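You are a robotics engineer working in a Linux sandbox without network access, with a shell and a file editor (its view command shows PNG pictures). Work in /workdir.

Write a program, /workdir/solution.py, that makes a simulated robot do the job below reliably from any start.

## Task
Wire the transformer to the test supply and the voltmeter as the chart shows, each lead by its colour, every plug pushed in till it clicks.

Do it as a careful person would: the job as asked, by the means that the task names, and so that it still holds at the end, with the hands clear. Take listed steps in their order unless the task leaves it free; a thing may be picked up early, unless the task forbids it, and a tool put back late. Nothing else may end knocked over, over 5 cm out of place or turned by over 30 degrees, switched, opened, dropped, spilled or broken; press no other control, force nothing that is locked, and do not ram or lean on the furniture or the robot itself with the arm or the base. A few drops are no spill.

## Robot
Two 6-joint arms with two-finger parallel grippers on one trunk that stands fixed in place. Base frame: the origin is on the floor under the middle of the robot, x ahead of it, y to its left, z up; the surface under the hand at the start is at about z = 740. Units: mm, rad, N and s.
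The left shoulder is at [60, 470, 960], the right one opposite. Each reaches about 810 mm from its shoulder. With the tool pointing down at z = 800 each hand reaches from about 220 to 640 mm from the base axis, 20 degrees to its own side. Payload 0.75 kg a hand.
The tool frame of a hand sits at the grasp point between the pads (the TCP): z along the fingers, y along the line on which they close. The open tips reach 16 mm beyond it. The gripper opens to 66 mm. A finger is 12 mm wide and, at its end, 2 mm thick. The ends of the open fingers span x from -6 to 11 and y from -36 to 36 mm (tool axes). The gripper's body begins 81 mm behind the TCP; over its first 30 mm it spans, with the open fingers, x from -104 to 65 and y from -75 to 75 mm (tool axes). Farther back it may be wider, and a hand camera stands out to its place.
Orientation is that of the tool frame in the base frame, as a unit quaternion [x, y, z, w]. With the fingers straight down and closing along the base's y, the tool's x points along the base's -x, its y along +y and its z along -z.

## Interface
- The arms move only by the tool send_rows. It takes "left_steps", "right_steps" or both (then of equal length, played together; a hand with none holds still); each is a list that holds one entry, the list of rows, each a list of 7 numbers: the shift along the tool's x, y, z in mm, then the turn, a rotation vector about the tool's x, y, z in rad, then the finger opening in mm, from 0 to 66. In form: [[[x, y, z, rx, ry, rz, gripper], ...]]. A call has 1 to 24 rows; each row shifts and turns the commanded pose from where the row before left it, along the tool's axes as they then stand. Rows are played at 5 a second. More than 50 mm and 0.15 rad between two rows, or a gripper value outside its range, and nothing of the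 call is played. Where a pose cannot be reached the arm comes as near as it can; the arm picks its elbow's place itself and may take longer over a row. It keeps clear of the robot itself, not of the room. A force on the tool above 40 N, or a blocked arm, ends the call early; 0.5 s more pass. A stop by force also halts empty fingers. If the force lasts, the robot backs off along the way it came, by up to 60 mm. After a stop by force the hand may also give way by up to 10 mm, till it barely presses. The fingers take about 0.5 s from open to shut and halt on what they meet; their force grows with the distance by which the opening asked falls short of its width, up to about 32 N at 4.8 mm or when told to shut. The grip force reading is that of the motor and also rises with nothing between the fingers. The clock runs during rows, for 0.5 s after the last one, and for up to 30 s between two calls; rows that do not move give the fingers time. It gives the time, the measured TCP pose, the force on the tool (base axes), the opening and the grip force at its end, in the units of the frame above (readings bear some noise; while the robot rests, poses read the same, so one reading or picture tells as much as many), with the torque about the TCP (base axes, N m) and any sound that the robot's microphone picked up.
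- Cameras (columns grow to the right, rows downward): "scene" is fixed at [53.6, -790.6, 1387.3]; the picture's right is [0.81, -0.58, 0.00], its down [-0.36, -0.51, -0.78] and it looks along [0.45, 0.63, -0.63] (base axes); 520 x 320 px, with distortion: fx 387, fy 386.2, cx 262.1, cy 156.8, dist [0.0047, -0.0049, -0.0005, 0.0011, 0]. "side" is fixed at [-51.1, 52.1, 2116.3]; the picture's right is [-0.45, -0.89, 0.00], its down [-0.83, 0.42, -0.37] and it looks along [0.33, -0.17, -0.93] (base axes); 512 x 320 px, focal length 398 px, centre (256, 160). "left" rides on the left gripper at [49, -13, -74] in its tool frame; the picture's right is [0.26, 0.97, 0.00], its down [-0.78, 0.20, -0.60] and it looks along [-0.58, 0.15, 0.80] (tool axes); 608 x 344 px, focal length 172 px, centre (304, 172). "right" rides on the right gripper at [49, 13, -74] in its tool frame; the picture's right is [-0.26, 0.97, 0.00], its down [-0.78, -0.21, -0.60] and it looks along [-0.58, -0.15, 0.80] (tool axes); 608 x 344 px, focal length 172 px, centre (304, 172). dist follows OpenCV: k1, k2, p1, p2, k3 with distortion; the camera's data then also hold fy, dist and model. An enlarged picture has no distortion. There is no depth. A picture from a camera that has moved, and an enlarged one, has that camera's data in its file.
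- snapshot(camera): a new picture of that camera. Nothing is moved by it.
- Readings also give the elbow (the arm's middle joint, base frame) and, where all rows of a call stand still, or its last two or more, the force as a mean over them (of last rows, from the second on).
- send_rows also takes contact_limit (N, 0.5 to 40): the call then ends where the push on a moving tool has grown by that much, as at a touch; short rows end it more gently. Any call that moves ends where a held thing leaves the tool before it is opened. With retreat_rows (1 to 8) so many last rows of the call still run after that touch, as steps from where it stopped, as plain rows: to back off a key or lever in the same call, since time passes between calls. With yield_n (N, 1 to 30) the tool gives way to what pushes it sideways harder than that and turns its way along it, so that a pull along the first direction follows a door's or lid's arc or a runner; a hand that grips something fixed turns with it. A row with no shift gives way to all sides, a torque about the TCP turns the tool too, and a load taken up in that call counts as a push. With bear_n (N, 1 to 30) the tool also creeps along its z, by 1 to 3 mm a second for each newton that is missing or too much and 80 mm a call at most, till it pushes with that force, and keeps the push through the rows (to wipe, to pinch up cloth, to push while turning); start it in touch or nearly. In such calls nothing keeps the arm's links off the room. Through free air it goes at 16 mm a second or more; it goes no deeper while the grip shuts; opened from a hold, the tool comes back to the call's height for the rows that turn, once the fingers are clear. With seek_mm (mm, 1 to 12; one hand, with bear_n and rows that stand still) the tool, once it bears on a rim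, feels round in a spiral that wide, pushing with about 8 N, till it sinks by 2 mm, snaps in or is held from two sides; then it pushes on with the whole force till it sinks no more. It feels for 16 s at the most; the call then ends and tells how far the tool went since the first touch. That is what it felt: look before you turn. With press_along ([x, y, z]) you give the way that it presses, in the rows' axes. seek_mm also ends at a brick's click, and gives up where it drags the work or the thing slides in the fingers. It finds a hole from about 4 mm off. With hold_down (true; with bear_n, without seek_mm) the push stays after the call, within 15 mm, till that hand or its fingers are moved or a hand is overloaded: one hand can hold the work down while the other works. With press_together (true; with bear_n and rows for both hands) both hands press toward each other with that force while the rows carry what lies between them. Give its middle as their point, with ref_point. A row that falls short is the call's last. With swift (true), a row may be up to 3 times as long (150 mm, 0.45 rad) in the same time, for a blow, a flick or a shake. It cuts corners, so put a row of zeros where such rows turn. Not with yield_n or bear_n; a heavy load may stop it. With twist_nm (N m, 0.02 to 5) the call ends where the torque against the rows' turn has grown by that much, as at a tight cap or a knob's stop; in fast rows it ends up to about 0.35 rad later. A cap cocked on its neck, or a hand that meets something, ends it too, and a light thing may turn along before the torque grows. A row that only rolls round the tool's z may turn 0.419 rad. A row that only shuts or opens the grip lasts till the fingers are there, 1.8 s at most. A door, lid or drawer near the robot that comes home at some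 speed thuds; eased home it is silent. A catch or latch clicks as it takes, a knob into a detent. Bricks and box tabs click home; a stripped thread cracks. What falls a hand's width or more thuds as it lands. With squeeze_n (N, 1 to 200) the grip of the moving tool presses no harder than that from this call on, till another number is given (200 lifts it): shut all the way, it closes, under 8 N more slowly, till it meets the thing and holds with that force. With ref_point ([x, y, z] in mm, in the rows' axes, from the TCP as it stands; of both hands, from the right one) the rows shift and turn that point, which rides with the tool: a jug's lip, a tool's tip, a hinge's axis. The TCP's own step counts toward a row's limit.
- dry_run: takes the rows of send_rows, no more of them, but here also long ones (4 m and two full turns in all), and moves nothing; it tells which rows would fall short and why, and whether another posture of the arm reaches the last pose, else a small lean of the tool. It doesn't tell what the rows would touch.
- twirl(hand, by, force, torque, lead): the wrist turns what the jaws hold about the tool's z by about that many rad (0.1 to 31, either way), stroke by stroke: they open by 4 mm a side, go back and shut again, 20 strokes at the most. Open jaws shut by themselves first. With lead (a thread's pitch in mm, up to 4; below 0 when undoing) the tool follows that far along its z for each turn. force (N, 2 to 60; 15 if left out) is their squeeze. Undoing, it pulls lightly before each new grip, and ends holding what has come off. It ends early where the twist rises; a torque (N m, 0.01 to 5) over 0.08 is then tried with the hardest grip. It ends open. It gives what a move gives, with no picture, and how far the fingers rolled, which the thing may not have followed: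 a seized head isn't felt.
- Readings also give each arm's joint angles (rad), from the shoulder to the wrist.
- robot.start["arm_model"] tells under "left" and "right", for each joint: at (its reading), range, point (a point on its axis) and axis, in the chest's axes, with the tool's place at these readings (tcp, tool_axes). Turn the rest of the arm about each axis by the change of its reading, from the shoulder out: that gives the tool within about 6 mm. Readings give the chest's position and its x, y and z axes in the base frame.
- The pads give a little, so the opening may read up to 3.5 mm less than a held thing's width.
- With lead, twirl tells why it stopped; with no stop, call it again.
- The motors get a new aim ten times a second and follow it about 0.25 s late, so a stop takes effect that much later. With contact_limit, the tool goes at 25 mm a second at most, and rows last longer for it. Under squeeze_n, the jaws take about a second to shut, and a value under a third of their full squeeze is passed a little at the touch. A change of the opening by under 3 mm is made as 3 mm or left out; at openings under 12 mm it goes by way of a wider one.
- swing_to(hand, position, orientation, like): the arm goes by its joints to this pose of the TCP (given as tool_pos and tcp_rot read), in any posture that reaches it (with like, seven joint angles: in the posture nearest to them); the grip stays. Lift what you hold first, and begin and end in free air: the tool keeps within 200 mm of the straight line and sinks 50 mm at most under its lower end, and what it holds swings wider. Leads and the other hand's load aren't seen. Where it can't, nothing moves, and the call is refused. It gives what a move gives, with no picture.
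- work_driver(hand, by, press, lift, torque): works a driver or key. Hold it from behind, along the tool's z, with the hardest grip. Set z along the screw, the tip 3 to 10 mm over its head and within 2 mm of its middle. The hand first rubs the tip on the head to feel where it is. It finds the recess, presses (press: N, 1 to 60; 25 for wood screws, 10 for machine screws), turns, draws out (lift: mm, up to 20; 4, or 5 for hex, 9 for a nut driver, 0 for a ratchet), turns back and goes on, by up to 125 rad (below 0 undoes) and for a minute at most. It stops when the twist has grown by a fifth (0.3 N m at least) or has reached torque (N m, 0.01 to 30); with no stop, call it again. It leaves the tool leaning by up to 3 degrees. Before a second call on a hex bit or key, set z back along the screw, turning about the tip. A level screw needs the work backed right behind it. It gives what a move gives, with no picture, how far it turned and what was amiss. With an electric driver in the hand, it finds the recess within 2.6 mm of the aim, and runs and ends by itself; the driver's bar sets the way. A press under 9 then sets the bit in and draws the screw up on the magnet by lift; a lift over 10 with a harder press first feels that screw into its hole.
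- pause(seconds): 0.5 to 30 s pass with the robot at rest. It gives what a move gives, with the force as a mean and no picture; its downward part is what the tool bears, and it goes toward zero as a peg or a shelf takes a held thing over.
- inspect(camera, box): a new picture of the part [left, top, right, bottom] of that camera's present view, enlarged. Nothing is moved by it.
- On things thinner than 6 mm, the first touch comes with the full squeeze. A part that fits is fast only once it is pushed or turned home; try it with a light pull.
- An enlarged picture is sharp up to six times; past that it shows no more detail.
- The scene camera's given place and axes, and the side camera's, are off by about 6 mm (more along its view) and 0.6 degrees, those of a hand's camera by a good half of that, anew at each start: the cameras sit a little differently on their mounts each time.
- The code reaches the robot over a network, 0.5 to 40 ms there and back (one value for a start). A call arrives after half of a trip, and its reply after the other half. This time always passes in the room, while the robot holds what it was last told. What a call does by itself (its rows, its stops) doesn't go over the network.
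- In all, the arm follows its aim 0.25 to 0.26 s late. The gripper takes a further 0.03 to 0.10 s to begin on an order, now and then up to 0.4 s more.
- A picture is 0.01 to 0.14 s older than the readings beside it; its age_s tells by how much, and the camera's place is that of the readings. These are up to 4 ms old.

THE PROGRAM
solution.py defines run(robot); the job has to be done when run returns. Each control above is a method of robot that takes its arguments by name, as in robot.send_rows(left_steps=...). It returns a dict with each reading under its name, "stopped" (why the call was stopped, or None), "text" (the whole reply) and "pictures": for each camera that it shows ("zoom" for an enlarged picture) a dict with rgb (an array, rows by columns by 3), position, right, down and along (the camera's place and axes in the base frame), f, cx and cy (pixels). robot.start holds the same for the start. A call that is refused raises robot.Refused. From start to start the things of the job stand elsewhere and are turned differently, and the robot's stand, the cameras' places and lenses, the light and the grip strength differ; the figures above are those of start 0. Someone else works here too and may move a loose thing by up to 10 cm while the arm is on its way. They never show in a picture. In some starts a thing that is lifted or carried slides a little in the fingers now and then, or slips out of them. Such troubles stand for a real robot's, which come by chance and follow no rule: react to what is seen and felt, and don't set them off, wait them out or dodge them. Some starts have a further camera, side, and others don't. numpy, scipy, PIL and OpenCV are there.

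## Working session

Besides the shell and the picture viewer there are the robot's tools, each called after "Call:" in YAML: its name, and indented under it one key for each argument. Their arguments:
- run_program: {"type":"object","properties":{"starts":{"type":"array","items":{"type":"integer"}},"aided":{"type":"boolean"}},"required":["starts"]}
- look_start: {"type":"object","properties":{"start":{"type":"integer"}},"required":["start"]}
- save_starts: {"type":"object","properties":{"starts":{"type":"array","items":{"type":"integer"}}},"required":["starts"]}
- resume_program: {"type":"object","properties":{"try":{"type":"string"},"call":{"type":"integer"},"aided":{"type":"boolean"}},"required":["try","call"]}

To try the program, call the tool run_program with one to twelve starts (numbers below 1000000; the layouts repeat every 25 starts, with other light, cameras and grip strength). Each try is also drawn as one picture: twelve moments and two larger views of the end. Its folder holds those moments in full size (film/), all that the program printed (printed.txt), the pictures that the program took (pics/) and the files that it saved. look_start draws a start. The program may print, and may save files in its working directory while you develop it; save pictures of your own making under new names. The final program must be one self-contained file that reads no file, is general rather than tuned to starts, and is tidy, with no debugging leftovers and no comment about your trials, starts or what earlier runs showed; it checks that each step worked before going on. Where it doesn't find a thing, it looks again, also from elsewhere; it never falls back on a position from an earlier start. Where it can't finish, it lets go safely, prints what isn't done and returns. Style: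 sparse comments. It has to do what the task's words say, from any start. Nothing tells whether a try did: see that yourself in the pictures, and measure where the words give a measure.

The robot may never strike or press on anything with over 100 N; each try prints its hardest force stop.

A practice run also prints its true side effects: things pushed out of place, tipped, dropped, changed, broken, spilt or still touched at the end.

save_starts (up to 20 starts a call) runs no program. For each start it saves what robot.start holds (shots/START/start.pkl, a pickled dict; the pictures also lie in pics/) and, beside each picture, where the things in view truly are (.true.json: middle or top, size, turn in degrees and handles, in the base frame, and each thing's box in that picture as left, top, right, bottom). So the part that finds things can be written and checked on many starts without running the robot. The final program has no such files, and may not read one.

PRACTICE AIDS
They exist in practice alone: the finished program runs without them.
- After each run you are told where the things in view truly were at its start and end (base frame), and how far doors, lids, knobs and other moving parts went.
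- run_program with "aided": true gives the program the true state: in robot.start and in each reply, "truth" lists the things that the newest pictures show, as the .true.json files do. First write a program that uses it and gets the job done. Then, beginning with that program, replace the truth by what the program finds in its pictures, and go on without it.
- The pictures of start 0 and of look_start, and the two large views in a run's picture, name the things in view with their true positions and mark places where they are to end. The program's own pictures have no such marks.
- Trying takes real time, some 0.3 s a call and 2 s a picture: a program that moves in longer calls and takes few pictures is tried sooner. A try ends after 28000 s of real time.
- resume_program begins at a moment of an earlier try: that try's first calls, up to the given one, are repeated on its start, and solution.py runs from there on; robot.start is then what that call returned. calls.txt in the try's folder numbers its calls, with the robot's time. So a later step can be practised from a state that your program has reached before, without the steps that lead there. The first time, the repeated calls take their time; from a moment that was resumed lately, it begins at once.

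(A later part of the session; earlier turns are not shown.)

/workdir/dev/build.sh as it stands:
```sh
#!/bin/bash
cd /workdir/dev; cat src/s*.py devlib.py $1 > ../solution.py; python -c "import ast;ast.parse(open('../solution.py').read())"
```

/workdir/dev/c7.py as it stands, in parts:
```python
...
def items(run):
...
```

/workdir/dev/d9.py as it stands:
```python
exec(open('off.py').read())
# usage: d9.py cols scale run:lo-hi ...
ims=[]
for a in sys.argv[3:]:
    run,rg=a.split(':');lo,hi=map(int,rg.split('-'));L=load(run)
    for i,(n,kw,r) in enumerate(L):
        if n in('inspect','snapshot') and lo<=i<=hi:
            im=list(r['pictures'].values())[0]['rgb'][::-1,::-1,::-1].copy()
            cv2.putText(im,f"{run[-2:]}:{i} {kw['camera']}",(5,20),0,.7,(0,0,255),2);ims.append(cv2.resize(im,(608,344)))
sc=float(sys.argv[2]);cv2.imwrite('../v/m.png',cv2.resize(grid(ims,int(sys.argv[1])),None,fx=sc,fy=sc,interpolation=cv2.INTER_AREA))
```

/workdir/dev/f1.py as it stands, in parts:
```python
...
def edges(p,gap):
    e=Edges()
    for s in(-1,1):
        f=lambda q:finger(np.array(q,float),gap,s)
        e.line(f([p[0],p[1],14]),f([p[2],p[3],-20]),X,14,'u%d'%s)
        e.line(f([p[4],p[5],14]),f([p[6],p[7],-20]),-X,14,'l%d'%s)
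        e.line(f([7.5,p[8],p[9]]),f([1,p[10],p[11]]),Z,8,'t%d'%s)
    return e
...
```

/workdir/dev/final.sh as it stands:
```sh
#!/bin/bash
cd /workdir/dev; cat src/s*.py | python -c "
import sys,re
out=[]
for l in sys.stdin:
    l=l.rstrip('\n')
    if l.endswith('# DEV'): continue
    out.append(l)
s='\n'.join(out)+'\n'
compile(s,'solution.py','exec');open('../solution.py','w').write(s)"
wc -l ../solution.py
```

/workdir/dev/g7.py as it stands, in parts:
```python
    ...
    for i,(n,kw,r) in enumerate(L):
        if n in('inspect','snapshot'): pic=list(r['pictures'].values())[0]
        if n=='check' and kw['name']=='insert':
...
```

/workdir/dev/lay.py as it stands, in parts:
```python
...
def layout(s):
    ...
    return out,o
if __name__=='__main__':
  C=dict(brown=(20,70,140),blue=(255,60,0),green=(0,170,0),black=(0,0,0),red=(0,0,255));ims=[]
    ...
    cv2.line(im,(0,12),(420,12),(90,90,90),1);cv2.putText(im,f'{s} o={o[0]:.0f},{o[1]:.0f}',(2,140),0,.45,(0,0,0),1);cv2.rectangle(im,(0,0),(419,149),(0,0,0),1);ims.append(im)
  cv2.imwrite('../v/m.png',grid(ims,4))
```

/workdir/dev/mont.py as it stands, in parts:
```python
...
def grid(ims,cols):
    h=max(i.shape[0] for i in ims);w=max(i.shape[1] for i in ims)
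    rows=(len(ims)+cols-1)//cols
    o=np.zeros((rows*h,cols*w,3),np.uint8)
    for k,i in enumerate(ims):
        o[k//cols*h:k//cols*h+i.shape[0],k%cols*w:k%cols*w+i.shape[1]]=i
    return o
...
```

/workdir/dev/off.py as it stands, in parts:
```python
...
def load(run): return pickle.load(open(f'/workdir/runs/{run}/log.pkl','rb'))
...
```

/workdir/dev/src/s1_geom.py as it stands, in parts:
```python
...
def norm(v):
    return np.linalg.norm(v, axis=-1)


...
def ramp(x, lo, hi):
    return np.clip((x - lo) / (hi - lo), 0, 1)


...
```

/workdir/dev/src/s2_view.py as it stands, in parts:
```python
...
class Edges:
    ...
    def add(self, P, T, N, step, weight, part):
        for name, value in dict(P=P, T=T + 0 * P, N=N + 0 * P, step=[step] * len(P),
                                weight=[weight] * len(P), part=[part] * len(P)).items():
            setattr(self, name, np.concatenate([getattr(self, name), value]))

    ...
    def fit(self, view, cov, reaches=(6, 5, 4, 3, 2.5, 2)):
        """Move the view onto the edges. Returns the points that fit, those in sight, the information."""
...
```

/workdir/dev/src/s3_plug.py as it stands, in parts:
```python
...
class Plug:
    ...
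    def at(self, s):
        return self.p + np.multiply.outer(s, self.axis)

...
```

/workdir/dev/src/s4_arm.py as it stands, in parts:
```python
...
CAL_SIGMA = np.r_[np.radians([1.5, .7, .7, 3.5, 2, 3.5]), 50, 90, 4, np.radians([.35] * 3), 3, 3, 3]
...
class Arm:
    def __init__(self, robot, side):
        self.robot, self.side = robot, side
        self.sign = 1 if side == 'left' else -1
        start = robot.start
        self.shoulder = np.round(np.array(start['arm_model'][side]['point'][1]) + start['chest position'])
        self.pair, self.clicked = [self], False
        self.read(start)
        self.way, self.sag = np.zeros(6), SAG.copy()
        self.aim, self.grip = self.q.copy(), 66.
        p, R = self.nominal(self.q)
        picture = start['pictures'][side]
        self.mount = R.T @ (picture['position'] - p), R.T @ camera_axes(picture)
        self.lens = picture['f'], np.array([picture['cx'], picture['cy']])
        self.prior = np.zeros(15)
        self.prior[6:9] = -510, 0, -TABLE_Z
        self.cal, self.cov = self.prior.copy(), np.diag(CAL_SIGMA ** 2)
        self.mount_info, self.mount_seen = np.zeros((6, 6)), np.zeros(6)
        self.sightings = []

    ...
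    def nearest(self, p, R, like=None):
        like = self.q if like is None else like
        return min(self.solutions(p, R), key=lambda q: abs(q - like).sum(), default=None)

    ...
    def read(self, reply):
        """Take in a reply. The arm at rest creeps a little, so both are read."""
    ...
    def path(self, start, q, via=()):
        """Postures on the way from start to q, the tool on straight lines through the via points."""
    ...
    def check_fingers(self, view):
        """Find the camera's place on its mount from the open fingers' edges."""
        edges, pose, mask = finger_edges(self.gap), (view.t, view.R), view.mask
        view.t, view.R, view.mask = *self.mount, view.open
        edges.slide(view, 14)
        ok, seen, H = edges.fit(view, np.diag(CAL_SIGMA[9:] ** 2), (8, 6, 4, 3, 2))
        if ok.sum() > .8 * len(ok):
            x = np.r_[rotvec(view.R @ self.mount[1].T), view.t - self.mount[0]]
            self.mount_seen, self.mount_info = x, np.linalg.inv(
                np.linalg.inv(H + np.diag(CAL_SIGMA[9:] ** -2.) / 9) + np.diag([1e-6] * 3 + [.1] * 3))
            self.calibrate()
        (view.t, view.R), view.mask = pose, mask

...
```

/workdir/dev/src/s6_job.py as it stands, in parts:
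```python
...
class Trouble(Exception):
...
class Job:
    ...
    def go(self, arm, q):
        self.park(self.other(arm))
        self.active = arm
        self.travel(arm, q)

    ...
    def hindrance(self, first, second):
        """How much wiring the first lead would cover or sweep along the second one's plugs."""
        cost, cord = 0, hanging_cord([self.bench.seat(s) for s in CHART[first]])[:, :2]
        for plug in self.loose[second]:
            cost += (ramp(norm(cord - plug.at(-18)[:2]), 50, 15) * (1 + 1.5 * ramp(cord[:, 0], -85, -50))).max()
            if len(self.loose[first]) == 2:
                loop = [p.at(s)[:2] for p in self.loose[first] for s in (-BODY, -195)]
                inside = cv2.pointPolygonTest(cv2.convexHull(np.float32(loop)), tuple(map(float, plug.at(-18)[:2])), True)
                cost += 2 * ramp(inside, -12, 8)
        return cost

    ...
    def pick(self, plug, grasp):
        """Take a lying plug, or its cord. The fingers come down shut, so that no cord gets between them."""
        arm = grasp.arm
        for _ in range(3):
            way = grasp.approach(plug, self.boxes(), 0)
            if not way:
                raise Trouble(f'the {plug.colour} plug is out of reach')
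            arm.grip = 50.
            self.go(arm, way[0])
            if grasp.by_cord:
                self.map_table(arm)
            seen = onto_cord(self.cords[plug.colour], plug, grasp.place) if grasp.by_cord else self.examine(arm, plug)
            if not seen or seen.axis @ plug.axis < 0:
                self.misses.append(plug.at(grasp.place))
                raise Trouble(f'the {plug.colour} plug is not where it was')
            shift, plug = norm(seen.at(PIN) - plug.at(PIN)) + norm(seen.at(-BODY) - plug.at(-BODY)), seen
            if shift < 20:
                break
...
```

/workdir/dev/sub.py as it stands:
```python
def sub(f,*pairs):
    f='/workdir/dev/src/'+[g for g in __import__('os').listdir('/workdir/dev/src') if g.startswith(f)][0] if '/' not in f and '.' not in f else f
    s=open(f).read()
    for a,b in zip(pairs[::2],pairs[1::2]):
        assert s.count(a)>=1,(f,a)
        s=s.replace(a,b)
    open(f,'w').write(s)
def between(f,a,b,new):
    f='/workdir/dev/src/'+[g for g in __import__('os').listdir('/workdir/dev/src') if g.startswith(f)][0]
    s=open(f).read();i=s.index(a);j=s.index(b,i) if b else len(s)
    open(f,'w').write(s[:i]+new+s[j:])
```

View /workdir/runs/030_start34/film.png

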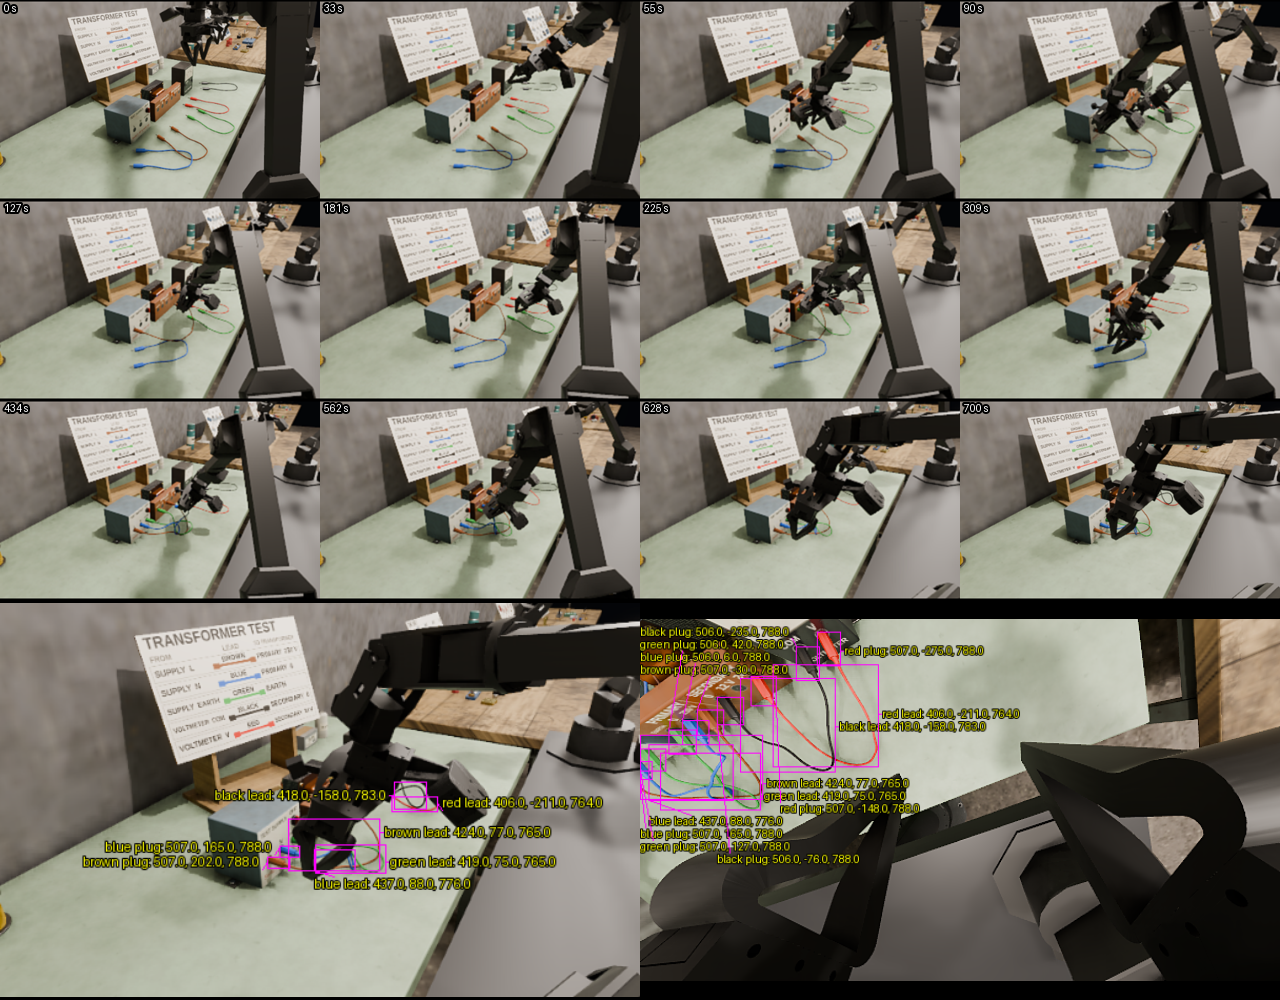

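```bash
cd /workdir/dev; ls ../shots/3/pics; cat > g9.py <<'E'
exec(open('lay.py').read().split("if __name__")[0])
ims=[]
for s in range(25):
    st=pickle.load(open(f'../shots/{s}/start.pkl','rb'));_,o=layout(s);best=None
    for name,p in st['pictures'].items():
        R=np.array([p['right'],p['down'],p['along']]).T
        C=o+np.array([[330,270,480],[330,-270,480],[230,-270,130],[230,270,130]])
        d=(C-p['position'])@R
        if d[:,2].min()<50: continue
        uv=np.array([p['cx'],p['cy']])+p['f']*d[:,:2]/d[:,2:]
        h,w=p['rgb'].shape[:2];ins=((uv>-15)&(uv<[w+15,h+15])).all(1).mean()
        area=cv2.contourArea(np.float32(uv))*ins**3
        if best is None or area>best[0]: best=area,name,uv,p['rgb']
    H=cv2.getPerspectiveTransform(np.float32(best[2]),np.float32([[0,0],[380,0],[380,240],[0,240]]))
    im=cv2.warpPerspective(best[3][...,::-1].copy(),H,(380,240),flags=cv2.INTER_CUBIC)
    cv2.putText(im,f'{s} {best[1]}',(3,14),0,.5,(0,0,255),1);ims.append(im)
cv2.imwrite('../v/m.png',grid(ims,5))
E
python g9.py
```

```text
000_left.json
000_left.png
000_left.true.json
000_right.json
000_right.png
000_right.true.json
000_scene.json
000_scene.png
000_scene.true.json
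000_side.json
000_side.png
000_side.true.json
```

View /workdir/v/m.png

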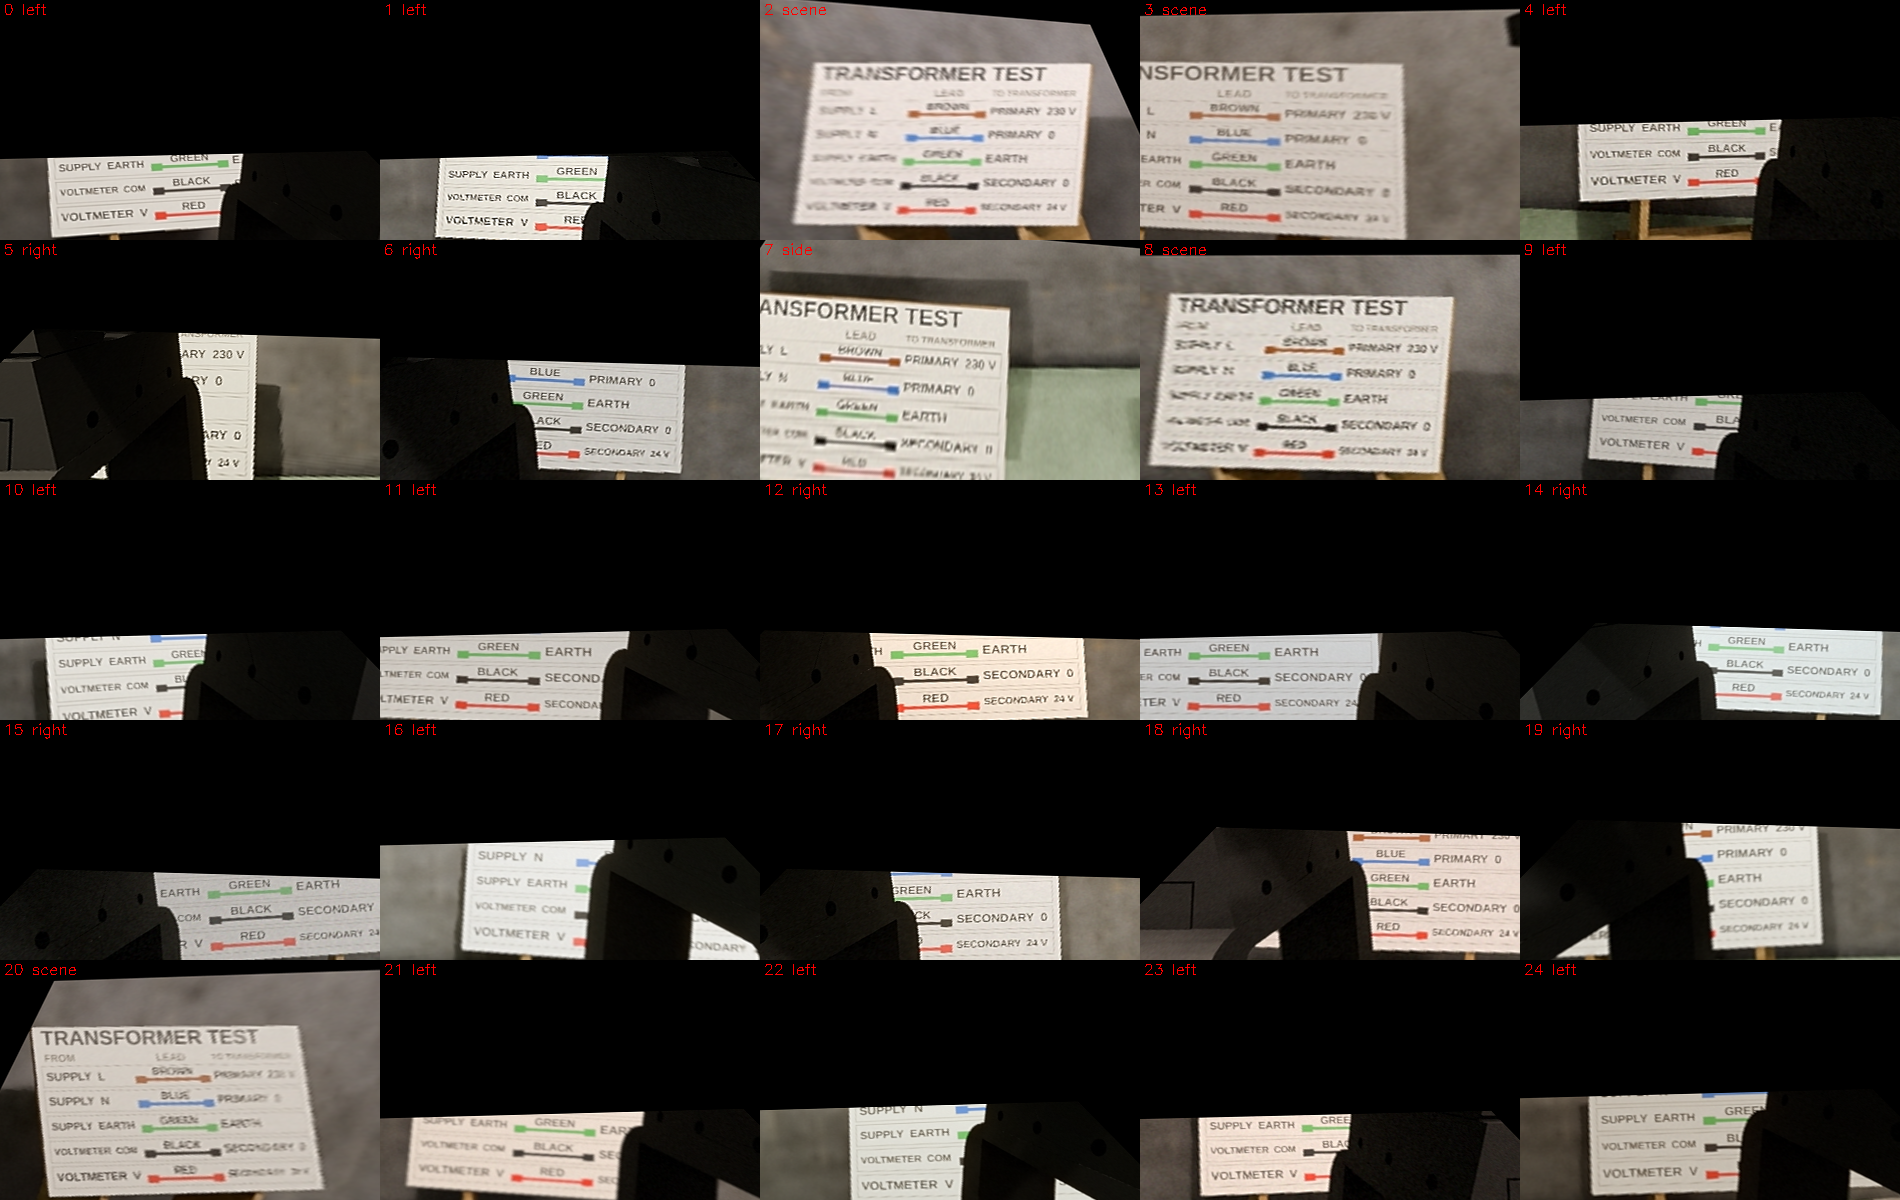

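```bash
cd /workdir/dev; ./final.sh; cd ..; python -m pyflakes solution.py 2>&1 | head; grep -n "print(\|DEV\|robot\.note\|robot\.check\|robot\.error\|\.log\b\|open(\|pickle\|truth\|debug" solution.py; awk 'length>120' solution.py | wc -l; python - <<'E'
import ast,re,collections
s=open('/workdir/solution.py').read();t=ast.parse(s)
words=collections.Counter(re.findall(r'[A-Za-z_]\w*',s))
for n in ast.walk(t):
    if isinstance(n,(ast.FunctionDef,ast.ClassDef)) and words[n.name]<2 : print('unused def',n.name)
    if isinstance(n,ast.FunctionDef):
        st={x.id for x in ast.walk(n) if isinstance(x,ast.Name) and isinstance(x.ctx,ast.Store)}|{a.arg for a in n.args.args}
        ld={x.id for x in ast.walk(n) if isinstance(x,ast.Name) and isinstance(x.ctx,ast.Load)}
        u=st-ld-{'_','self'}
        if u: print('unused local',n.name,u)
for n in t.body:
    if isinstance(n,ast.Assign):
        for x in ast.walk(n.targets[0]):
            if isinstance(x,ast.Name) and words[x.id]<2: print('unused const',x.id)
attrs=collections.Counter((x.attr,type(x.ctx).__name__) for x in ast.walk(t) if isinstance(x,ast.Attribute))
print([a for (a,c) in attrs if c=='Store' and (a,'Load') not in attrs])
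E
grep -n "#" solution.py
```

```text
1922 ../solution.py
python3.13: No module named pyflakes
213:        gy, gx = np.gradient(cv2.GaussianBlur(np.log(view.gray + 15), (0, 0), s))
301:        log = np.log(rgb + 12).astype(np.float32)
571:        gy, gx = np.gradient(cv2.GaussianBlur(np.log(rgb + .15), (0, 0), blur), axis=(0, 1))
1894:            print('setback:', trouble)
1916:                print(f'not done: the {colour} plug is not seen to be home in {socket}')
1918:            print('done: all ten plugs clicked home')
1
unused def run
unused local check_fingers {'seen'}
[]
21:# Instrument fronts: socket -> (instrument, y)
35:# Plug, along its axis from the front of its body
87:# ---------------------------------------------------------------- pictures
89:# A finger in tool axes, y counted outward from its pad
332:# ---------------------------------------------------------------- plugs
357:        # Shadows keep the table's tint; the plug does not, save on its darkest facets.
361:    # Bright light pales brown toward red's hue, but red is then the stronger colour.
642:# ---------------------------------------------------------------- arms
647:# A joint's aim leads it by SAG, and by PLAY in the way that it moves.
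651:# Spread of: joint zeros, the bench's place, the camera's turn and shift on its mount
681:    # kinematics
737:    # readings and moves
845:    # pictures and calibration
942:# ---------------------------------------------------------------- clearances and grasps
956:# The supply, its knob, the voltmeter, the chart's stand
1117:# ---------------------------------------------------------------- the job
1120:# Places (x, y, z) and turns (tilt, yaw, roll) from which the left hand sights the instruments
1157:    # moving about
1234:    # seeing
1434:    # planning
1587:    # handling
```

```bash
cd /workdir/dev; cat > h1.py <<'E'
exec(open('lay.py').read().split("if __name__")[0])
import os,re
for run in sorted(os.listdir('../runs')):
    if not os.path.exists(f'../runs/{run}/log.pkl') or run<'020': continue
    s=int(run.split('start')[1]);lay,o=layout(s%25)
    txt=open(f'../runs/{run}/printed.txt').read();done=set();out=[]
    for m in re.finditer(r'^(brown|blue|green|red|black) \[(.*?)\] (\S+) c',txt,re.M):
        if m[1] in done: continue
        done.add(m[1]);p=np.array(m[2].split(),float);d=min(norm((p-q.at(-13))[:2]) for q in lay[m[1]])
        if d>12: out.append((m[1],len(done),int(d)))
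    if out: print(run,out)
E
python h1.py
```

```text
025_start24 [('green', 1, 16)]
026_start24 [('green', 1, 42)]
027_start46 [('black', 5, 49)]
028_start27 [('black', 5, 34)]
028_start35 [('black', 5, 52)]
028_start36 [('green', 3, 32)]
028_start43 [('blue', 2, 37)]
029_start50 [('blue', 3, 22)]
029_start61 [('green', 3, 34)]
```

```bash
cd /workdir/dev; awk 'length>120 && !/# DEV/' src/s*.py; cat > g3.py <<'E'
from sub import *
sub('s4',"ok, seen, H = edges.fit(view, np.diag(CAL_SIGMA[9:] ** 2)","ok, _, H = edges.fit(view, np.diag(CAL_SIGMA[9:] ** 2)")
sub('s6',"""        arm.grip = 50.
        self.go(arm, arm.nearest(p - 45 * back, R, q))
""","""        above = arm.nearest(p - 45 * back, R, q)
        if above is None:
            raise Trouble(f'{socket} is out of reach')
        arm.grip = 50.
        self.go(arm, above)
""",
"""                inside = cv2.pointPolygonTest(cv2.convexHull(np.float32(loop)), tuple(map(float, plug.at(-18)[:2])), True)
                cost += 2 * ramp(inside, -12, 8)
""","""                point = tuple(map(float, plug.at(-18)[:2]))
                cost += 2 * ramp(cv2.pointPolygonTest(cv2.convexHull(np.float32(loop)), point, True), -12, 8)
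""")
E
python g3.py; ./build.sh
```

```text
                inside = cv2.pointPolygonTest(cv2.convexHull(np.float32(loop)), tuple(map(float, plug.at(-18)[:2])), True)
```

Call:
run_program:
  starts: [1002,2004,3006,4007,5008,6010,7014,8015,9018,10019,11022,12024]

```text
start 1002: the program ran to its end; ended at 683 s after 642 calls; force stops 0; side effects: none; picture: runs/031_start1002/film.png
truly, at the start (base frame, mm): brown lead middle [354.0, 143.0, 743.0]; brown plug middle [468.0, 144.0, 746.0], turned -111.0 degrees; brown plug middle [442.0, 77.0, 746.0], turned -111.0 degrees; blue lead middle [282.0, 248.0, 743.0]; blue plug middle [394.0, 257.0, 746.0], turned -105.0 degrees; blue plug middle [376.0, 187.0, 746.0], turned -105.0 degrees; green lead middle [306.0, -36.0, 743.0]; green plug middle [417.0, -19.0, 746.0], turned -100.0 degrees; green plug middle [405.0, -90.0, 746.0], turned -100.0 degrees; black lead middle [282.0, -261.0, 744.0]; black plug middle [395.0, -262.0, 747.0], turned -111.0 degrees; black plug middle [368.0, -337.0, 746.0], turned -112.0 degrees; red lead middle [304.0, -199.0, 744.0]; red plug middle [396.0, -136.0, 746.0], turned -74.0 degrees; red plug middle [416.0, -205.0, 746.0], turned -75.0 degrees; rewound transformer middle [587.0, -50.0, 792.0], turned -90.0 degrees
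truly, at the end (base frame, mm): brown lead middle [421.0, 85.0, 763.0]; brown plug middle [506.0, 203.0, 788.0], turned -89.0 degrees; brown plug middle [506.0, -30.0, 788.0], turned -91.0 degrees; blue lead middle [422.0, 86.0, 777.0]; blue plug middle [507.0, 6.0, 788.0], turned -91.0 degrees; blue plug middle [507.0, 165.0, 788.0], turned -89.0 degrees; green lead middle [416.0, 90.0, 768.0]; green plug middle [507.0, 42.0, 788.0], turned -91.0 degrees; green plug middle [506.0, 127.0, 788.0], turned -89.0 degrees; black lead middle [421.0, -154.0, 776.0]; black plug middle [507.0, -235.0, 788.0], turned -91.0 degrees; black plug middle [507.0, -76.0, 788.0], turned -89.0 degrees; red lead middle [406.0, -211.0, 765.0]; red plug middle [508.0, -148.0, 788.0], turned -90.0 degrees; red plug middle [507.0, -275.0, 788.0], turned -90.0 degrees

start 2004: the simulator could not run this start; take another

start 3006: the simulator could not run this start; take another

start 4007: the program ran to its end; ended at 793 s after 730 calls; force stops 0; side effects: none; picture: runs/031_start4007/film.png
truly, at the start (base frame, mm): brown lead middle [312.0, 158.0, 743.0]; brown plug middle [429.0, 142.0, 746.0], turned -128.0 degrees; brown plug middle [385.0, 85.0, 746.0], turned -128.0 degrees; blue lead middle [259.0, 250.0, 743.0]; blue plug middle [371.0, 265.0, 746.0], turned -101.0 degrees; blue plug middle [356.0, 194.0, 746.0], turned -101.0 degrees; green lead middle [358.0, -103.0, 743.0]; green plug middle [453.0, -44.0, 746.0], turned -77.0 degrees; green plug middle [469.0, -114.0, 746.0], turned -77.0 degrees; black lead middle [381.0, -416.0, 743.0]; black plug middle [467.0, -344.0, 746.0], turned -69.0 degrees; black plug middle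 [493.0, -411.0, 746.0], turned -69.0 degrees; red lead middle [341.0, -299.0, 743.0]; red plug middle [409.0, -210.0, 746.0], turned -56.0 degrees; red plug middle [449.0, -270.0, 746.0], turned -56.0 degrees; rewound transformer middle [587.0, -50.0, 792.0], turned -90.0 degrees
truly, at the end (base frame, mm): brown lead middle [403.0, 42.0, 763.0]; brown plug middle [505.0, 96.0, 747.0], turned -110.0 degrees; brown plug middle [506.0, -30.0, 788.0], turned -91.0 degrees; blue lead middle [430.0, 85.0, 766.0]; blue plug middle [507.0, 6.0, 788.0], turned -91.0 degrees; blue plug middle [507.0, 165.0, 788.0], turned -89.0 degrees; green lead middle [425.0, 85.0, 766.0]; green plug middle [507.0, 42.0, 788.0], turned -91.0 degrees; green plug middle [506.0, 127.0, 788.0], turned -90.0 degrees; black lead middle [419.0, -158.0, 784.0]; black plug middle [506.0, -235.0, 788.0], turned -91.0 degrees; black plug middle [507.0, -76.0, 789.0], turned -89.0 degrees; red lead middle [406.0, -211.0, 764.0]; red plug middle [508.0, -148.0, 788.0], turned -90.0 degrees; red plug middle [506.0, -275.0, 788.0], turned -90.0 degrees

start 5008: the program ran to its end; ended at 673 s after 639 calls; force stops 0; side effects: none; picture: runs/031_start5008/film.png
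truly, at the start (base frame, mm): brown lead middle [260.0, 89.0, 743.0]; brown plug middle [372.0, 85.0, 746.0], turned -111.0 degrees; brown plug middle [347.0, 18.0, 746.0], turned -111.0 degrees; blue lead middle [440.0, 421.0, 743.0]; blue plug middle [546.0, 384.0, 746.0], turned -128.0 degrees; blue plug middle [502.0, 328.0, 746.0], turned -128.0 degrees; green lead middle [369.0, 28.0, 743.0]; green plug middle [472.0, 82.0, 746.0], turned -88.0 degrees; green plug middle [474.0, 10.0, 746.0], turned -88.0 degrees; black lead middle [344.0, -317.0, 743.0]; black plug middle [416.0, -231.0, 746.0], turned -59.0 degrees; black plug middle [453.0, -292.0, 746.0], turned -59.0 degrees; red lead middle [281.0, -112.0, 743.0]; red plug middle [388.0, -78.0, 746.0], turned -91.0 degrees; red plug middle [386.0, -150.0, 746.0], turned -91.0 degrees; rewound transformer middle [587.0, 0.0, 792.0], turned -90.0 degrees
truly, at the end (base frame, mm): brown lead middle [423.0, 143.0, 763.0]; brown plug middle [506.0, 253.0, 788.0], turned -90.0 degrees; brown plug middle [506.0, 20.0, 788.0], turned -90.0 degrees; blue lead middle [420.0, 137.0, 779.0]; blue plug middle [507.0, 56.0, 788.0], turned -91.0 degrees; blue plug middle [506.0, 215.0, 788.0], turned -89.0 degrees; green lead middle [416.0, 136.0, 768.0]; green plug middle [507.0, 92.0, 788.0], turned -91.0 degrees; green plug middle [507.0, 177.0, 788.0], turned -90.0 degrees; black lead middle [420.0, -108.0, 782.0]; black plug middle [507.0, -185.0, 788.0], turned -91.0 degrees; black plug middle [507.0, -26.0, 788.0], turned -90.0 degrees; red lead middle [406.0, -160.0, 764.0]; red plug middle [507.0, -98.0, 788.0], turned -90.0 degrees; red plug middle [506.0, -225.0, 788.0], turned -90.0 degrees

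start 6010: the program ran to its end; ended at 695 s after 623 calls; force stops 0; side effects: none; picture: runs/031_start6010/film.png
truly, at the start (base frame, mm): brown lead middle [273.0, 26.0, 743.0]; brown plug middle [384.0, 37.0, 746.0], turned -103.0 degrees; brown plug middle [368.0, -33.0, 746.0], turned -103.0 degrees; blue lead middle [342.0, 193.0, 743.0]; blue plug middle [439.0, 249.0, 746.0], turned -78.0 degrees; blue plug middle [454.0, 179.0, 746.0], turned -78.0 degrees; green lead middle [336.0, -15.0, 744.0]; green plug middle [447.0, -26.0, 746.0], turned -114.0 degrees; green plug middle [417.0, -92.0, 746.0], turned -115.0 degrees; black lead middle [269.0, -365.0, 743.0]; black plug middle [349.0, -281.0, 746.0], turned -61.0 degrees; black plug middle [378.0, -350.0, 746.0], turned -63.0 degrees; red lead middle [367.0, -260.0, 743.0]; red plug middle [474.0, -225.0, 746.0], turned -91.0 degrees; red plug middle [473.0, -298.0, 746.0], turned -90.0 degrees; rewound transformer middle [587.0, -50.0, 792.0], turned -90.0 degrees
truly, at the end (base frame, mm): brown lead middle [422.0, 88.0, 763.0]; brown plug middle [507.0, 203.0, 788.0], turned -89.0 degrees; brown plug middle [506.0, -30.0, 788.0], turned -90.0 degrees; blue lead middle [420.0, 90.0, 773.0]; blue plug middle [506.0, 6.0, 788.0], turned -91.0 degrees; blue plug middle [506.0, 165.0, 788.0], turned -89.0 degrees; green lead middle [417.0, 85.0, 772.0]; green plug middle [507.0, 42.0, 788.0], turned -91.0 degrees; green plug middle [506.0, 127.0, 788.0], turned -89.0 degrees; black lead middle [420.0, -159.0, 783.0]; black plug middle [507.0, -235.0, 788.0], turned -91.0 degrees; black plug middle [506.0, -77.0, 788.0], turned -88.0 degrees; red lead middle [406.0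, -211.0, 765.0]; red plug middle [507.0, -148.0, 788.0], turned -90.0 degrees; red plug middle [507.0, -275.0, 788.0], turned -90.0 degrees

start 7014: the program ran to its end; ended at 700 s after 678 calls; force stops 0; side effects: none; picture: runs/031_start7014/film.png
truly, at the start (base frame, mm): brown lead middle [258.0, 4.0, 744.0]; brown plug middle [362.0, 47.0, 747.0], turned -87.0 degrees; brown plug middle [365.0, -27.0, 746.0], turned -87.0 degrees; blue lead middle [341.0, 257.0, 743.0]; blue plug middle [449.0, 289.0, 746.0], turned -92.0 degrees; blue plug middle [446.0, 217.0, 746.0], turned -92.0 degrees; green lead middle [337.0, 69.0, 743.0]; green plug middle [446.0, 98.0, 746.0], turned -94.0 degrees; green plug middle [440.0, 26.0, 746.0], turned -94.0 degrees; black lead middle [308.0, -342.0, 743.0]; black plug middle [408.0, -290.0, 746.0], turned -81.0 degrees; black plug middle [418.0, -361.0, 746.0], turned -81.0 degrees; red lead middle [282.0, -190.0, 743.0]; red plug middle [383.0, -142.0, 746.0], turned -83.0 degrees; red plug middle [392.0, -213.0, 746.0], turned -83.0 degrees; rewound transformer middle [587.0, -50.0, 792.0], turned -90.0 degrees
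truly, at the end (base frame, mm): brown lead middle [418.0, 88.0, 771.0]; brown plug middle [506.0, 203.0, 788.0], turned -89.0 degrees; brown plug middle [507.0, -30.0, 788.0], turned -91.0 degrees; blue lead middle [423.0, 90.0, 778.0]; blue plug middle [506.0, 6.0, 788.0], turned -91.0 degrees; blue plug middle [506.0, 165.0, 788.0], turned -89.0 degrees; green lead middle [405.0, 80.0, 763.0]; green plug middle [506.0, 127.0, 788.0], turned -90.0 degrees; green plug middle [507.0, 42.0, 788.0], turned -90.0 degrees; black lead middle [419.0, -158.0, 783.0]; black plug middle [506.0, -235.0, 788.0], turned -91.0 degrees; black plug middle [507.0, -76.0, 789.0], turned -89.0 degrees; red lead middle [406.0, -211.0, 764.0]; red plug middle [507.0, -148.0, 788.0], turned -90.0 degrees; red plug middle [507.0, -275.0, 788.0], turned -90.0 degrees

start 8015: the program ran to its end; ended at 726 s after 676 calls; force stops 0; side effects: none; picture: runs/031_start8015/film.png
truly, at the start (base frame, mm): brown lead middle [359.0, 184.0, 743.0]; brown plug middle [464.0, 225.0, 746.0], turned -87.0 degrees; brown plug middle [467.0, 153.0, 746.0], turned -87.0 degrees; blue lead middle [348.0, 349.0, 743.0]; blue plug middle [456.0, 380.0, 746.0], turned -93.0 degrees; blue plug middle [452.0, 308.0, 746.0], turned -93.0 degrees; green lead middle [361.0, -9.0, 743.0]; green plug middle [428.0, 81.0, 746.0], turned -56.0 degrees; green plug middle [469.0, 22.0, 746.0], turned -56.0 degrees; black lead middle [248.0, -182.0, 743.0]; black plug middle [331.0, -106.0, 746.0], turned -67.0 degrees; black plug middle [360.0, -172.0, 746.0], turned -66.0 degrees; red lead middle [352.0, -78.0, 744.0]; red plug middle [463.0, -46.0, 746.0], turned -98.0 degrees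; red plug middle [452.0, -117.0, 746.0], turned -98.0 degrees; rewound transformer middle [587.0, 50.0, 792.0], turned -90.0 degrees
truly, at the end (base frame, mm): brown lead middle [421.0, 190.0, 772.0]; brown plug middle [506.0, 303.0, 788.0], turned -89.0 degrees; brown plug middle [507.0, 70.0, 788.0], turned -90.0 degrees; blue lead middle [435.0, 162.0, 781.0]; blue plug middle [506.0, 106.0, 788.0], turned -90.0 degrees; blue plug middle [507.0, 265.0, 788.0], turned -90.0 degrees; green lead middle [416.0, 186.0, 771.0]; green plug middle [507.0, 142.0, 788.0], turned -91.0 degrees; green plug middle [507.0, 227.0, 788.0], turned -89.0 degrees; black lead middle [420.0, -64.0, 785.0]; black plug middle [506.0, -135.0, 788.0], turned -91.0 degrees; black plug middle [506.0, 23.0, 788.0], turned -88.0 degrees; red lead middle [406.0, -119.0, 765.0]; red plug middle [506.0, -48.0, 788.0], turned -90.0 degrees; red plug middle [507.0, -175.0, 788.0], turned -90.0 degrees

start 9018: the program ran to its end; ended at 753 s after 681 calls; force stops 0; side effects: none; picture: runs/031_start9018/film.png
truly, at the start (base frame, mm): brown lead middle [297.0, 118.0, 744.0]; brown plug middle [409.0, 125.0, 746.0], turned -107.0 degrees; brown plug middle [390.0, 56.0, 746.0], turned -106.0 degrees; blue lead middle [262.0, 186.0, 744.0]; blue plug middle [340.0, 267.0, 746.0], turned -63.0 degrees; blue plug middle [373.0, 203.0, 747.0], turned -63.0 degrees; green lead middle [346.0, -102.0, 743.0]; green plug middle [445.0, -49.0, 746.0], turned -81.0 degrees; green plug middle [456.0, -121.0, 746.0], turned -81.0 degrees; black lead middle [308.0, -360.0, 743.0]; black plug middle [417.0, -331.0, 746.0], turned -94.0 degrees; black plug middle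 [412.0, -403.0, 746.0], turned -94.0 degrees; red lead middle [321.0, -221.0, 743.0]; red plug middle [424.0, -176.0, 746.0], turned -85.0 degrees; red plug middle [430.0, -248.0, 746.0], turned -85.0 degrees; rewound transformer middle [587.0, -50.0, 792.0], turned -90.0 degrees
truly, at the end (base frame, mm): brown lead middle [421.0, 86.0, 763.0]; brown plug middle [507.0, 203.0, 788.0], turned -89.0 degrees; brown plug middle [507.0, -30.0, 788.0], turned -91.0 degrees; blue lead middle [416.0, 80.0, 766.0]; blue plug middle [507.0, 165.0, 788.0], turned -90.0 degrees; blue plug middle [506.0, 6.0, 788.0], turned -90.0 degrees; green lead middle [415.0, 88.0, 771.0]; green plug middle [506.0, 42.0, 788.0], turned -91.0 degrees; green plug middle [507.0, 127.0, 788.0], turned -90.0 degrees; black lead middle [419.0, -158.0, 782.0]; black plug middle [507.0, -235.0, 788.0], turned -91.0 degrees; black plug middle [506.0, -76.0, 788.0], turned -90.0 degrees; red lead middle [406.0, -211.0, 764.0]; red plug middle [507.0, -148.0, 788.0], turned -90.0 degrees; red plug middle [507.0, -275.0, 788.0], turned -90.0 degrees

start 10019: the program ran to its end; ended at 675 s after 632 calls; force stops 0; side effects: none; picture: runs/031_start10019/film.png
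truly, at the start (base frame, mm): brown lead middle [292.0, 80.0, 743.0]; brown plug middle [392.0, 131.0, 746.0], turned -82.0 degrees; brown plug middle [402.0, 60.0, 746.0], turned -82.0 degrees; blue lead middle [352.0, 212.0, 743.0]; blue plug middle [452.0, 263.0, 746.0], turned -82.0 degrees; blue plug middle [462.0, 191.0, 746.0], turned -82.0 degrees; green lead middle [353.0, -125.0, 743.0]; green plug middle [431.0, -44.0, 746.0], turned -63.0 degrees; green plug middle [463.0, -108.0, 746.0], turned -63.0 degrees; black lead middle [428.0, -408.0, 743.0]; black plug middle [532.0, -365.0, 746.0], turned -87.0 degrees; black plug middle [536.0, -437.0, 746.0], turned -87.0 degrees; red lead middle [262.0, -131.0, 744.0]; red plug middle [355.0, -60.0, 746.0], turned -70.0 degrees; red plug middle [374.0, -148.0, 747.0], turned -80.0 degrees; rewound transformer middle [587.0, -50.0, 792.0], turned -90.0 degrees
truly, at the end (base frame, mm): brown lead middle [419.0, 87.0, 768.0]; brown plug middle [507.0, 203.0, 788.0], turned -90.0 degrees; brown plug middle [507.0, -30.0, 788.0], turned -91.0 degrees; blue lead middle [430.0, 85.0, 768.0]; blue plug middle [506.0, 6.0, 788.0], turned -91.0 degrees; blue plug middle [507.0, 165.0, 788.0], turned -89.0 degrees; green lead middle [417.0, 94.0, 771.0]; green plug middle [507.0, 42.0, 788.0], turned -90.0 degrees; green plug middle [507.0, 127.0, 788.0], turned -90.0 degrees; black lead middle [420.0, -153.0, 776.0]; black plug middle [507.0, -235.0, 788.0], turned -91.0 degrees; black plug middle [507.0, -76.0, 788.0], turned -90.0 degrees; red lead middle [422.0, -214.0, 769.0]; red plug middle [507.0, -275.0, 788.0], turned -91.0 degrees; red plug middle [506.0, -148.0, 788.0], turned -89.0 degrees

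start 11022: the simulator could not run this start; take another

start 12024: the program ran to its end; ended at 720 s after 668 calls; force stops 0; side effects: none; picture: runs/031_start12024/film.png
truly, at the start (base frame, mm): brown lead middle [327.0, 73.0, 743.0]; brown plug middle [417.0, 140.0, 746.0], turned -72.0 degrees; brown plug middle [439.0, 71.0, 746.0], turned -72.0 degrees; blue lead middle [394.0, 247.0, 743.0]; blue plug middle [479.0, 320.0, 746.0], turned -68.0 degrees; blue plug middle [506.0, 253.0, 746.0], turned -68.0 degrees; green lead middle [353.0, -70.0, 743.0]; green plug middle [437.0, 4.0, 746.0], turned -68.0 degrees; green plug middle [464.0, -62.0, 746.0], turned -68.0 degrees; black lead middle [330.0, -318.0, 743.0]; black plug middle [442.0, -313.0, 746.0], turned -107.0 degrees; black plug middle [422.0, -382.0, 746.0], turned -107.0 degrees; red lead middle [312.0, -203.0, 743.0]; red plug middle [412.0, -151.0, 746.0], turned -81.0 degrees; red plug middle [423.0, -222.0, 746.0], turned -81.0 degrees; rewound transformer middle [587.0, -50.0, 792.0], turned -90.0 degrees
truly, at the end (base frame, mm): brown lead middle [421.0, 87.0, 764.0]; brown plug middle [507.0, 203.0, 788.0], turned -89.0 degrees; brown plug middle [506.0, -30.0, 788.0], turned -91.0 degrees; blue lead middle [426.0, 86.0, 772.0]; blue plug middle [506.0, 6.0, 788.0], turned -91.0 degrees; blue plug middle [506.0, 165.0, 788.0], turned -89.0 degrees; green lead middle [419.0, 88.0, 766.0]; green plug middle [507.0, 42.0, 788.0], turned -91.0 degrees; green plug middle [507.0, 127.0, 788.0], turned -90.0 degrees; black lead middle [420.0, -158.0, 783.0]; black plug middle [507.0, -235.0, 788.0], turned -91.0 degrees; black plug middle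 [507.0, -76.0, 788.0], turned -90.0 degrees; red lead middle [406.0, -210.0, 764.0]; red plug middle [507.0, -148.0, 788.0], turned -90.0 degrees; red plug middle [506.0, -275.0, 788.0], turned -90.0 degrees
```

```bash
cd /workdir/dev; ls ../runs | grep ^031; ./t.sh $(ls ../runs | grep ^031) 2>&1 | grep -v "^left_\|^ n \|^time"
```

```text
031_start10019
031_start1002
031_start11022
031_start12024
031_start2004
031_start3006
031_start4007
031_start5008
031_start6010
031_start7014
031_start8015
031_start9018
== 031_start10019
black [ -12. -346. 6.] -27 c0.0 -> secondary 0 (right, 30, 0) t 571.5 865
done: all ten plugs clicked home
== 031_start1002
black [-159. -297. 7.] -62 c0.0 -> secondary 0 (right, 30, 0) t 589.0 884
done: all ten plugs clicked home
== 031_start11022
== 031_start12024
brown [-78. 131. 6.] -27 c0.3 -> primary 230 V (left, 30, 8) t 232.3 354
setback: the fingers shut to 3.1 mm, not on the brown lead
 at 366
black [ -94. -324. 7.] -40 c0.0 -> secondary 0 (right, 30, 0) t 631.8 932
done: all ten plugs clicked home
== 031_start2004
== 031_start3006
brown [-102. 158. 7.] 28 c1.0 -> supply L (left, 30, 0) t 340.6 549
setback: the lead slipped out of the fingers
 at 564
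brown [-109. 141. 9.] 35 c1.0 -> supply L (left, 20, 0) t 367.1 588
setback: the brown plug is not where it was
 at 591
brown [-107. 142. 8.] 39 c1.0 -> supply L (left, 20, 0) t 384.6 629
 relocate 8.5 left 15 0 True -104.3 [-182.03 89.59 6.01] 39 -> [-75. -40. 6.47] 638
brown [-76. 15. 6.] -20 c1.0 -> supply L (left, 20, 0) t 418.3 664
 relocate 6.4 left 15 0 True -109.3 [-165.71 50.41 6.76] -15 -> [-130. -20. 6.47] 675
== 031_start4007
green [-51. -55. 6.] -28 c0.0 -> supply earth None t 227.0 355
 relocate 3.4 right 30 0 True -18 [-55.18 -52.68 6.33] -28 -> [-100. 20. 6.47] 364
brown [-108. 103. 7.] -71 c1.0 -> primary 230 V (left, 30, 0) t 317.9 473
setback: the fingers shut to 2.3 mm, not on the brown lead
 at 485
brown [-15. 147. 7.] -18 c0.0 -> supply L None t 400.8 591
 relocate 9.4 left 30 0 True -59.3 [-59.23 159.11 6.39] -8 -> [-130. 60. 6.47] 600
setback: the fingers do not get down to the brown plug
 at 611
brown [-15. 149. 6.] -20 c0.0 -> supply L None t 423.4 619
setback: the brown plug cannot be brought within reach of supply L
 at 628
brown [-15. 149. 7.] -20 c0.0 -> supply L None t 431.9 634
setback: the brown plug cannot be brought within reach of supply L
 at 643
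brown [-16. 149. 7.] -20 c0.0 -> supply L None t 440.3 649
setback: the brown plug cannot be brought within reach of supply L
 at 658
brown [-16. 149. 7.] -20 c0.0 -> supply L None t 749.9 1078
setback: the brown plug cannot be brought within reach of supply L
 at 1087
brown [-16. 149. 7.] -20 c0.0 -> supply L None t 760.6 1093
setback: the brown plug cannot be brought within reach of supply L
 at 1102
brown [-16. 149. 7.] -20 c0.0 -> supply L None t 771.2 1108
setback: the brown plug cannot be brought within reach of supply L
 at 1117
brown [-16. 149. 7.] -20 c0.0 -> supply L None t 781.9 1123
setback: the brown plug cannot be brought within reach of supply L
 at 1132
not done: the brown plug is not seen to be home in supply L
== 031_start5008
green [-45. 13. 6.] -2 c1.0 -> supply earth (left, 30, -8) t 217.2 353
 push True @438 n26 last 17:15.7,0.1,0.5,26 maxF 26 
 transformer at [-0.6 -0.91 0. ] -0.1
black [ -59. -281. 7.] -15 c0.0 -> secondary 0 (right, 30, 0) t 590.9 901
done: all ten plugs clicked home
== 031_start6010
black [-146. -182. 7.] 31 c0.5 -> voltmeter COM (right, 35, 24) t 534.7 780
 push True @860 n23 last 14:17.0,1.3,0.5,24 maxF 26 
 transformer at [-0.82 0.04 0. ] 0.2
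black [-118. -301. 8.] -47 c0.0 -> secondary 0 (right, 30, 0) t 610.3 874
done: all ten plugs clicked home
== 031_start7014
black [ -98. -301. 6.] -35 c0.0 -> secondary 0 (right, 30, 0) t 598.5 925
done: all ten plugs clicked home
== 031_start8015
brown [-60. 170. 7.] -151 c1.0 -> supply L None t 236.3 383
setback: the brown plug cannot be brought within reach of supply L
 at 392
brown [-59. 170. 7.] -151 c1.0 -> supply L None t 249.2 398
setback: the brown plug cannot be brought within reach of supply L
 at 407
green [-53. -16. 7.] -15 c0.0 -> supply earth (left, 30, 0) t 373.9 590
 push True @684 n29 last 24:15.7,-0.9,1.1,18 maxF 29 
 transformer at [-1.06 -0.12 0. ] -0.1
black [-108. -265. 6.] -34 c0.0 -> secondary 0 (right, 30, 0) t 638.7 948
done: all ten plugs clicked home
== 031_start9018
brown [-111. 178. 7.] -16 c0.2 -> supply L (left, 30, 0) t 52.6 80
 STOP 94 stopped in row 6 (left hand): the held thing left the tool; the commanded pose is now the measured one
setback: the lead slipped out of the fingers
 at 95
 transformer at [-0.04 -0.09 0. ] 0.0
black [-103. -338. 7.] -47 c0.0 -> secondary 0 (right, 30, 0) t 662.6 956
done: all ten plugs clicked home
```

```bash
cd /workdir/runs; for r in 031_start2004 031_start3006 031_start11022; do echo "== $r"; ls -la --time-style=full-iso $r | awk '{print $5,$7,$9}' | tr '\n' ';'; echo; grep -v '^$' $r/printed.txt | tail -4 | cut -c1-170; tail -2 $r/calls.txt 2>/dev/null| cut -c1-150; done; ls -la --time-style=full-iso 031_*/printed.txt | awk '{print $7,$9}'; df -h /workdir | tail -1; du -sh .
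```

```text
== 031_start2004
  ;4096 05:34:52.624320297 .;4096 05:35:53.484322864 ..;32768 05:49:07.660356361 .link;12288 05:49:02.163785770 pics;9737 05:49:02.348356137 printed.txt;96358 05:34:52.145796020 solution.py;
  push True [-27.    6.9  -0.1] 709 0:-0.7,-1.0,1.0,6 0:0.6,-0.5,1.2,16 0:0.9,-0.5,0.7,18 1:1.0,-0.4,0.8,15 3:1.1,-0.4,0.6,7 4:2.1,-0.4,0.4,10 4:3.2,-0.5,0.5,22 4:3.5,-0.
  see green [-57.  -52.2   6.3] -32 0.99 0.75 c0.0  719
green [-57. -52.   6.] -32 c0.0 -> supply earth ('left', 35, -16) t 462.9 720
  see green [-57.  -52.5   6.2] -31 0.93 0.80 c0.0  723
== 031_start3006
  ;4096 05:35:26.456321724 .;4096 05:35:53.484322864 ..;28672 05:49:07.672356361 .link;12288 05:48:28.557821563 pics;9443 05:48:35.456355002 printed.txt;96358 05:35:26.010625652 solution.py;
  see brown [-76.5  14.7   6.5] -20 0.82 0.82 c1.0  663
brown [-76.  15.   6.] -20 c1.0 -> supply L ('left', 20, 0) t 418.3 664
 relocate 6.4 left 15 0 True -109.3 [-165.71   50.41    6.76] -15 -> [-130.    -20.      6.47] 675
  down 0 [ 0.3 -1.3  0.6] [  4.7 -10.    9.7]
== 031_start11022
  ;4096 05:35:53.587752307 .;4096 05:35:53.484322864 ..;24576 05:49:07.660356361 .link;12288 05:49:03.148001584 pics;9573 05:49:03.536356187 printed.txt;96358 05:35:52.938212082 solution.py;
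red [-89. -73.   6.] -14 c0.2 -> secondary 24 V ('right', 20, 0) t 436.8 681
  see red [-89.3 -73.4   9.4] -14 0.98 0.84 c1.0  683
  down 0 [-0.2 -0.7  0.1] [2.9 4.2 4.1]
  held [37.7 -0.1 23.8] ax 20.2 0.4 0.84 0.59  694
06:04:49.204396074 031_start10019/printed.txt
06:05:11.560397016 031_start1002/printed.txt
05:49:03.536356187 031_start11022/printed.txt
06:06:23.336400044 031_start12024/printed.txt
05:49:02.348356137 031_start2004/printed.txt
05:48:35.456355002 031_start3006/printed.txt
06:08:48.020406146 031_start4007/printed.txt
06:05:23.576397523 031_start5008/printed.txt
06:06:40.272400758 031_start6010/printed.txt
06:06:11.648399551 031_start7014/printed.txt
06:07:57.540404017 031_start8015/printed.txt
06:06:13.248399618 031_start9018/printed.txt
/dev/vda        252G   19G   63G  24% /
18G	.
```

```bash
cd /workdir/dev; python d9.py 4 0.7 031_start4007:465-500 031_start4007:583-620
```

```text
(no output)
```

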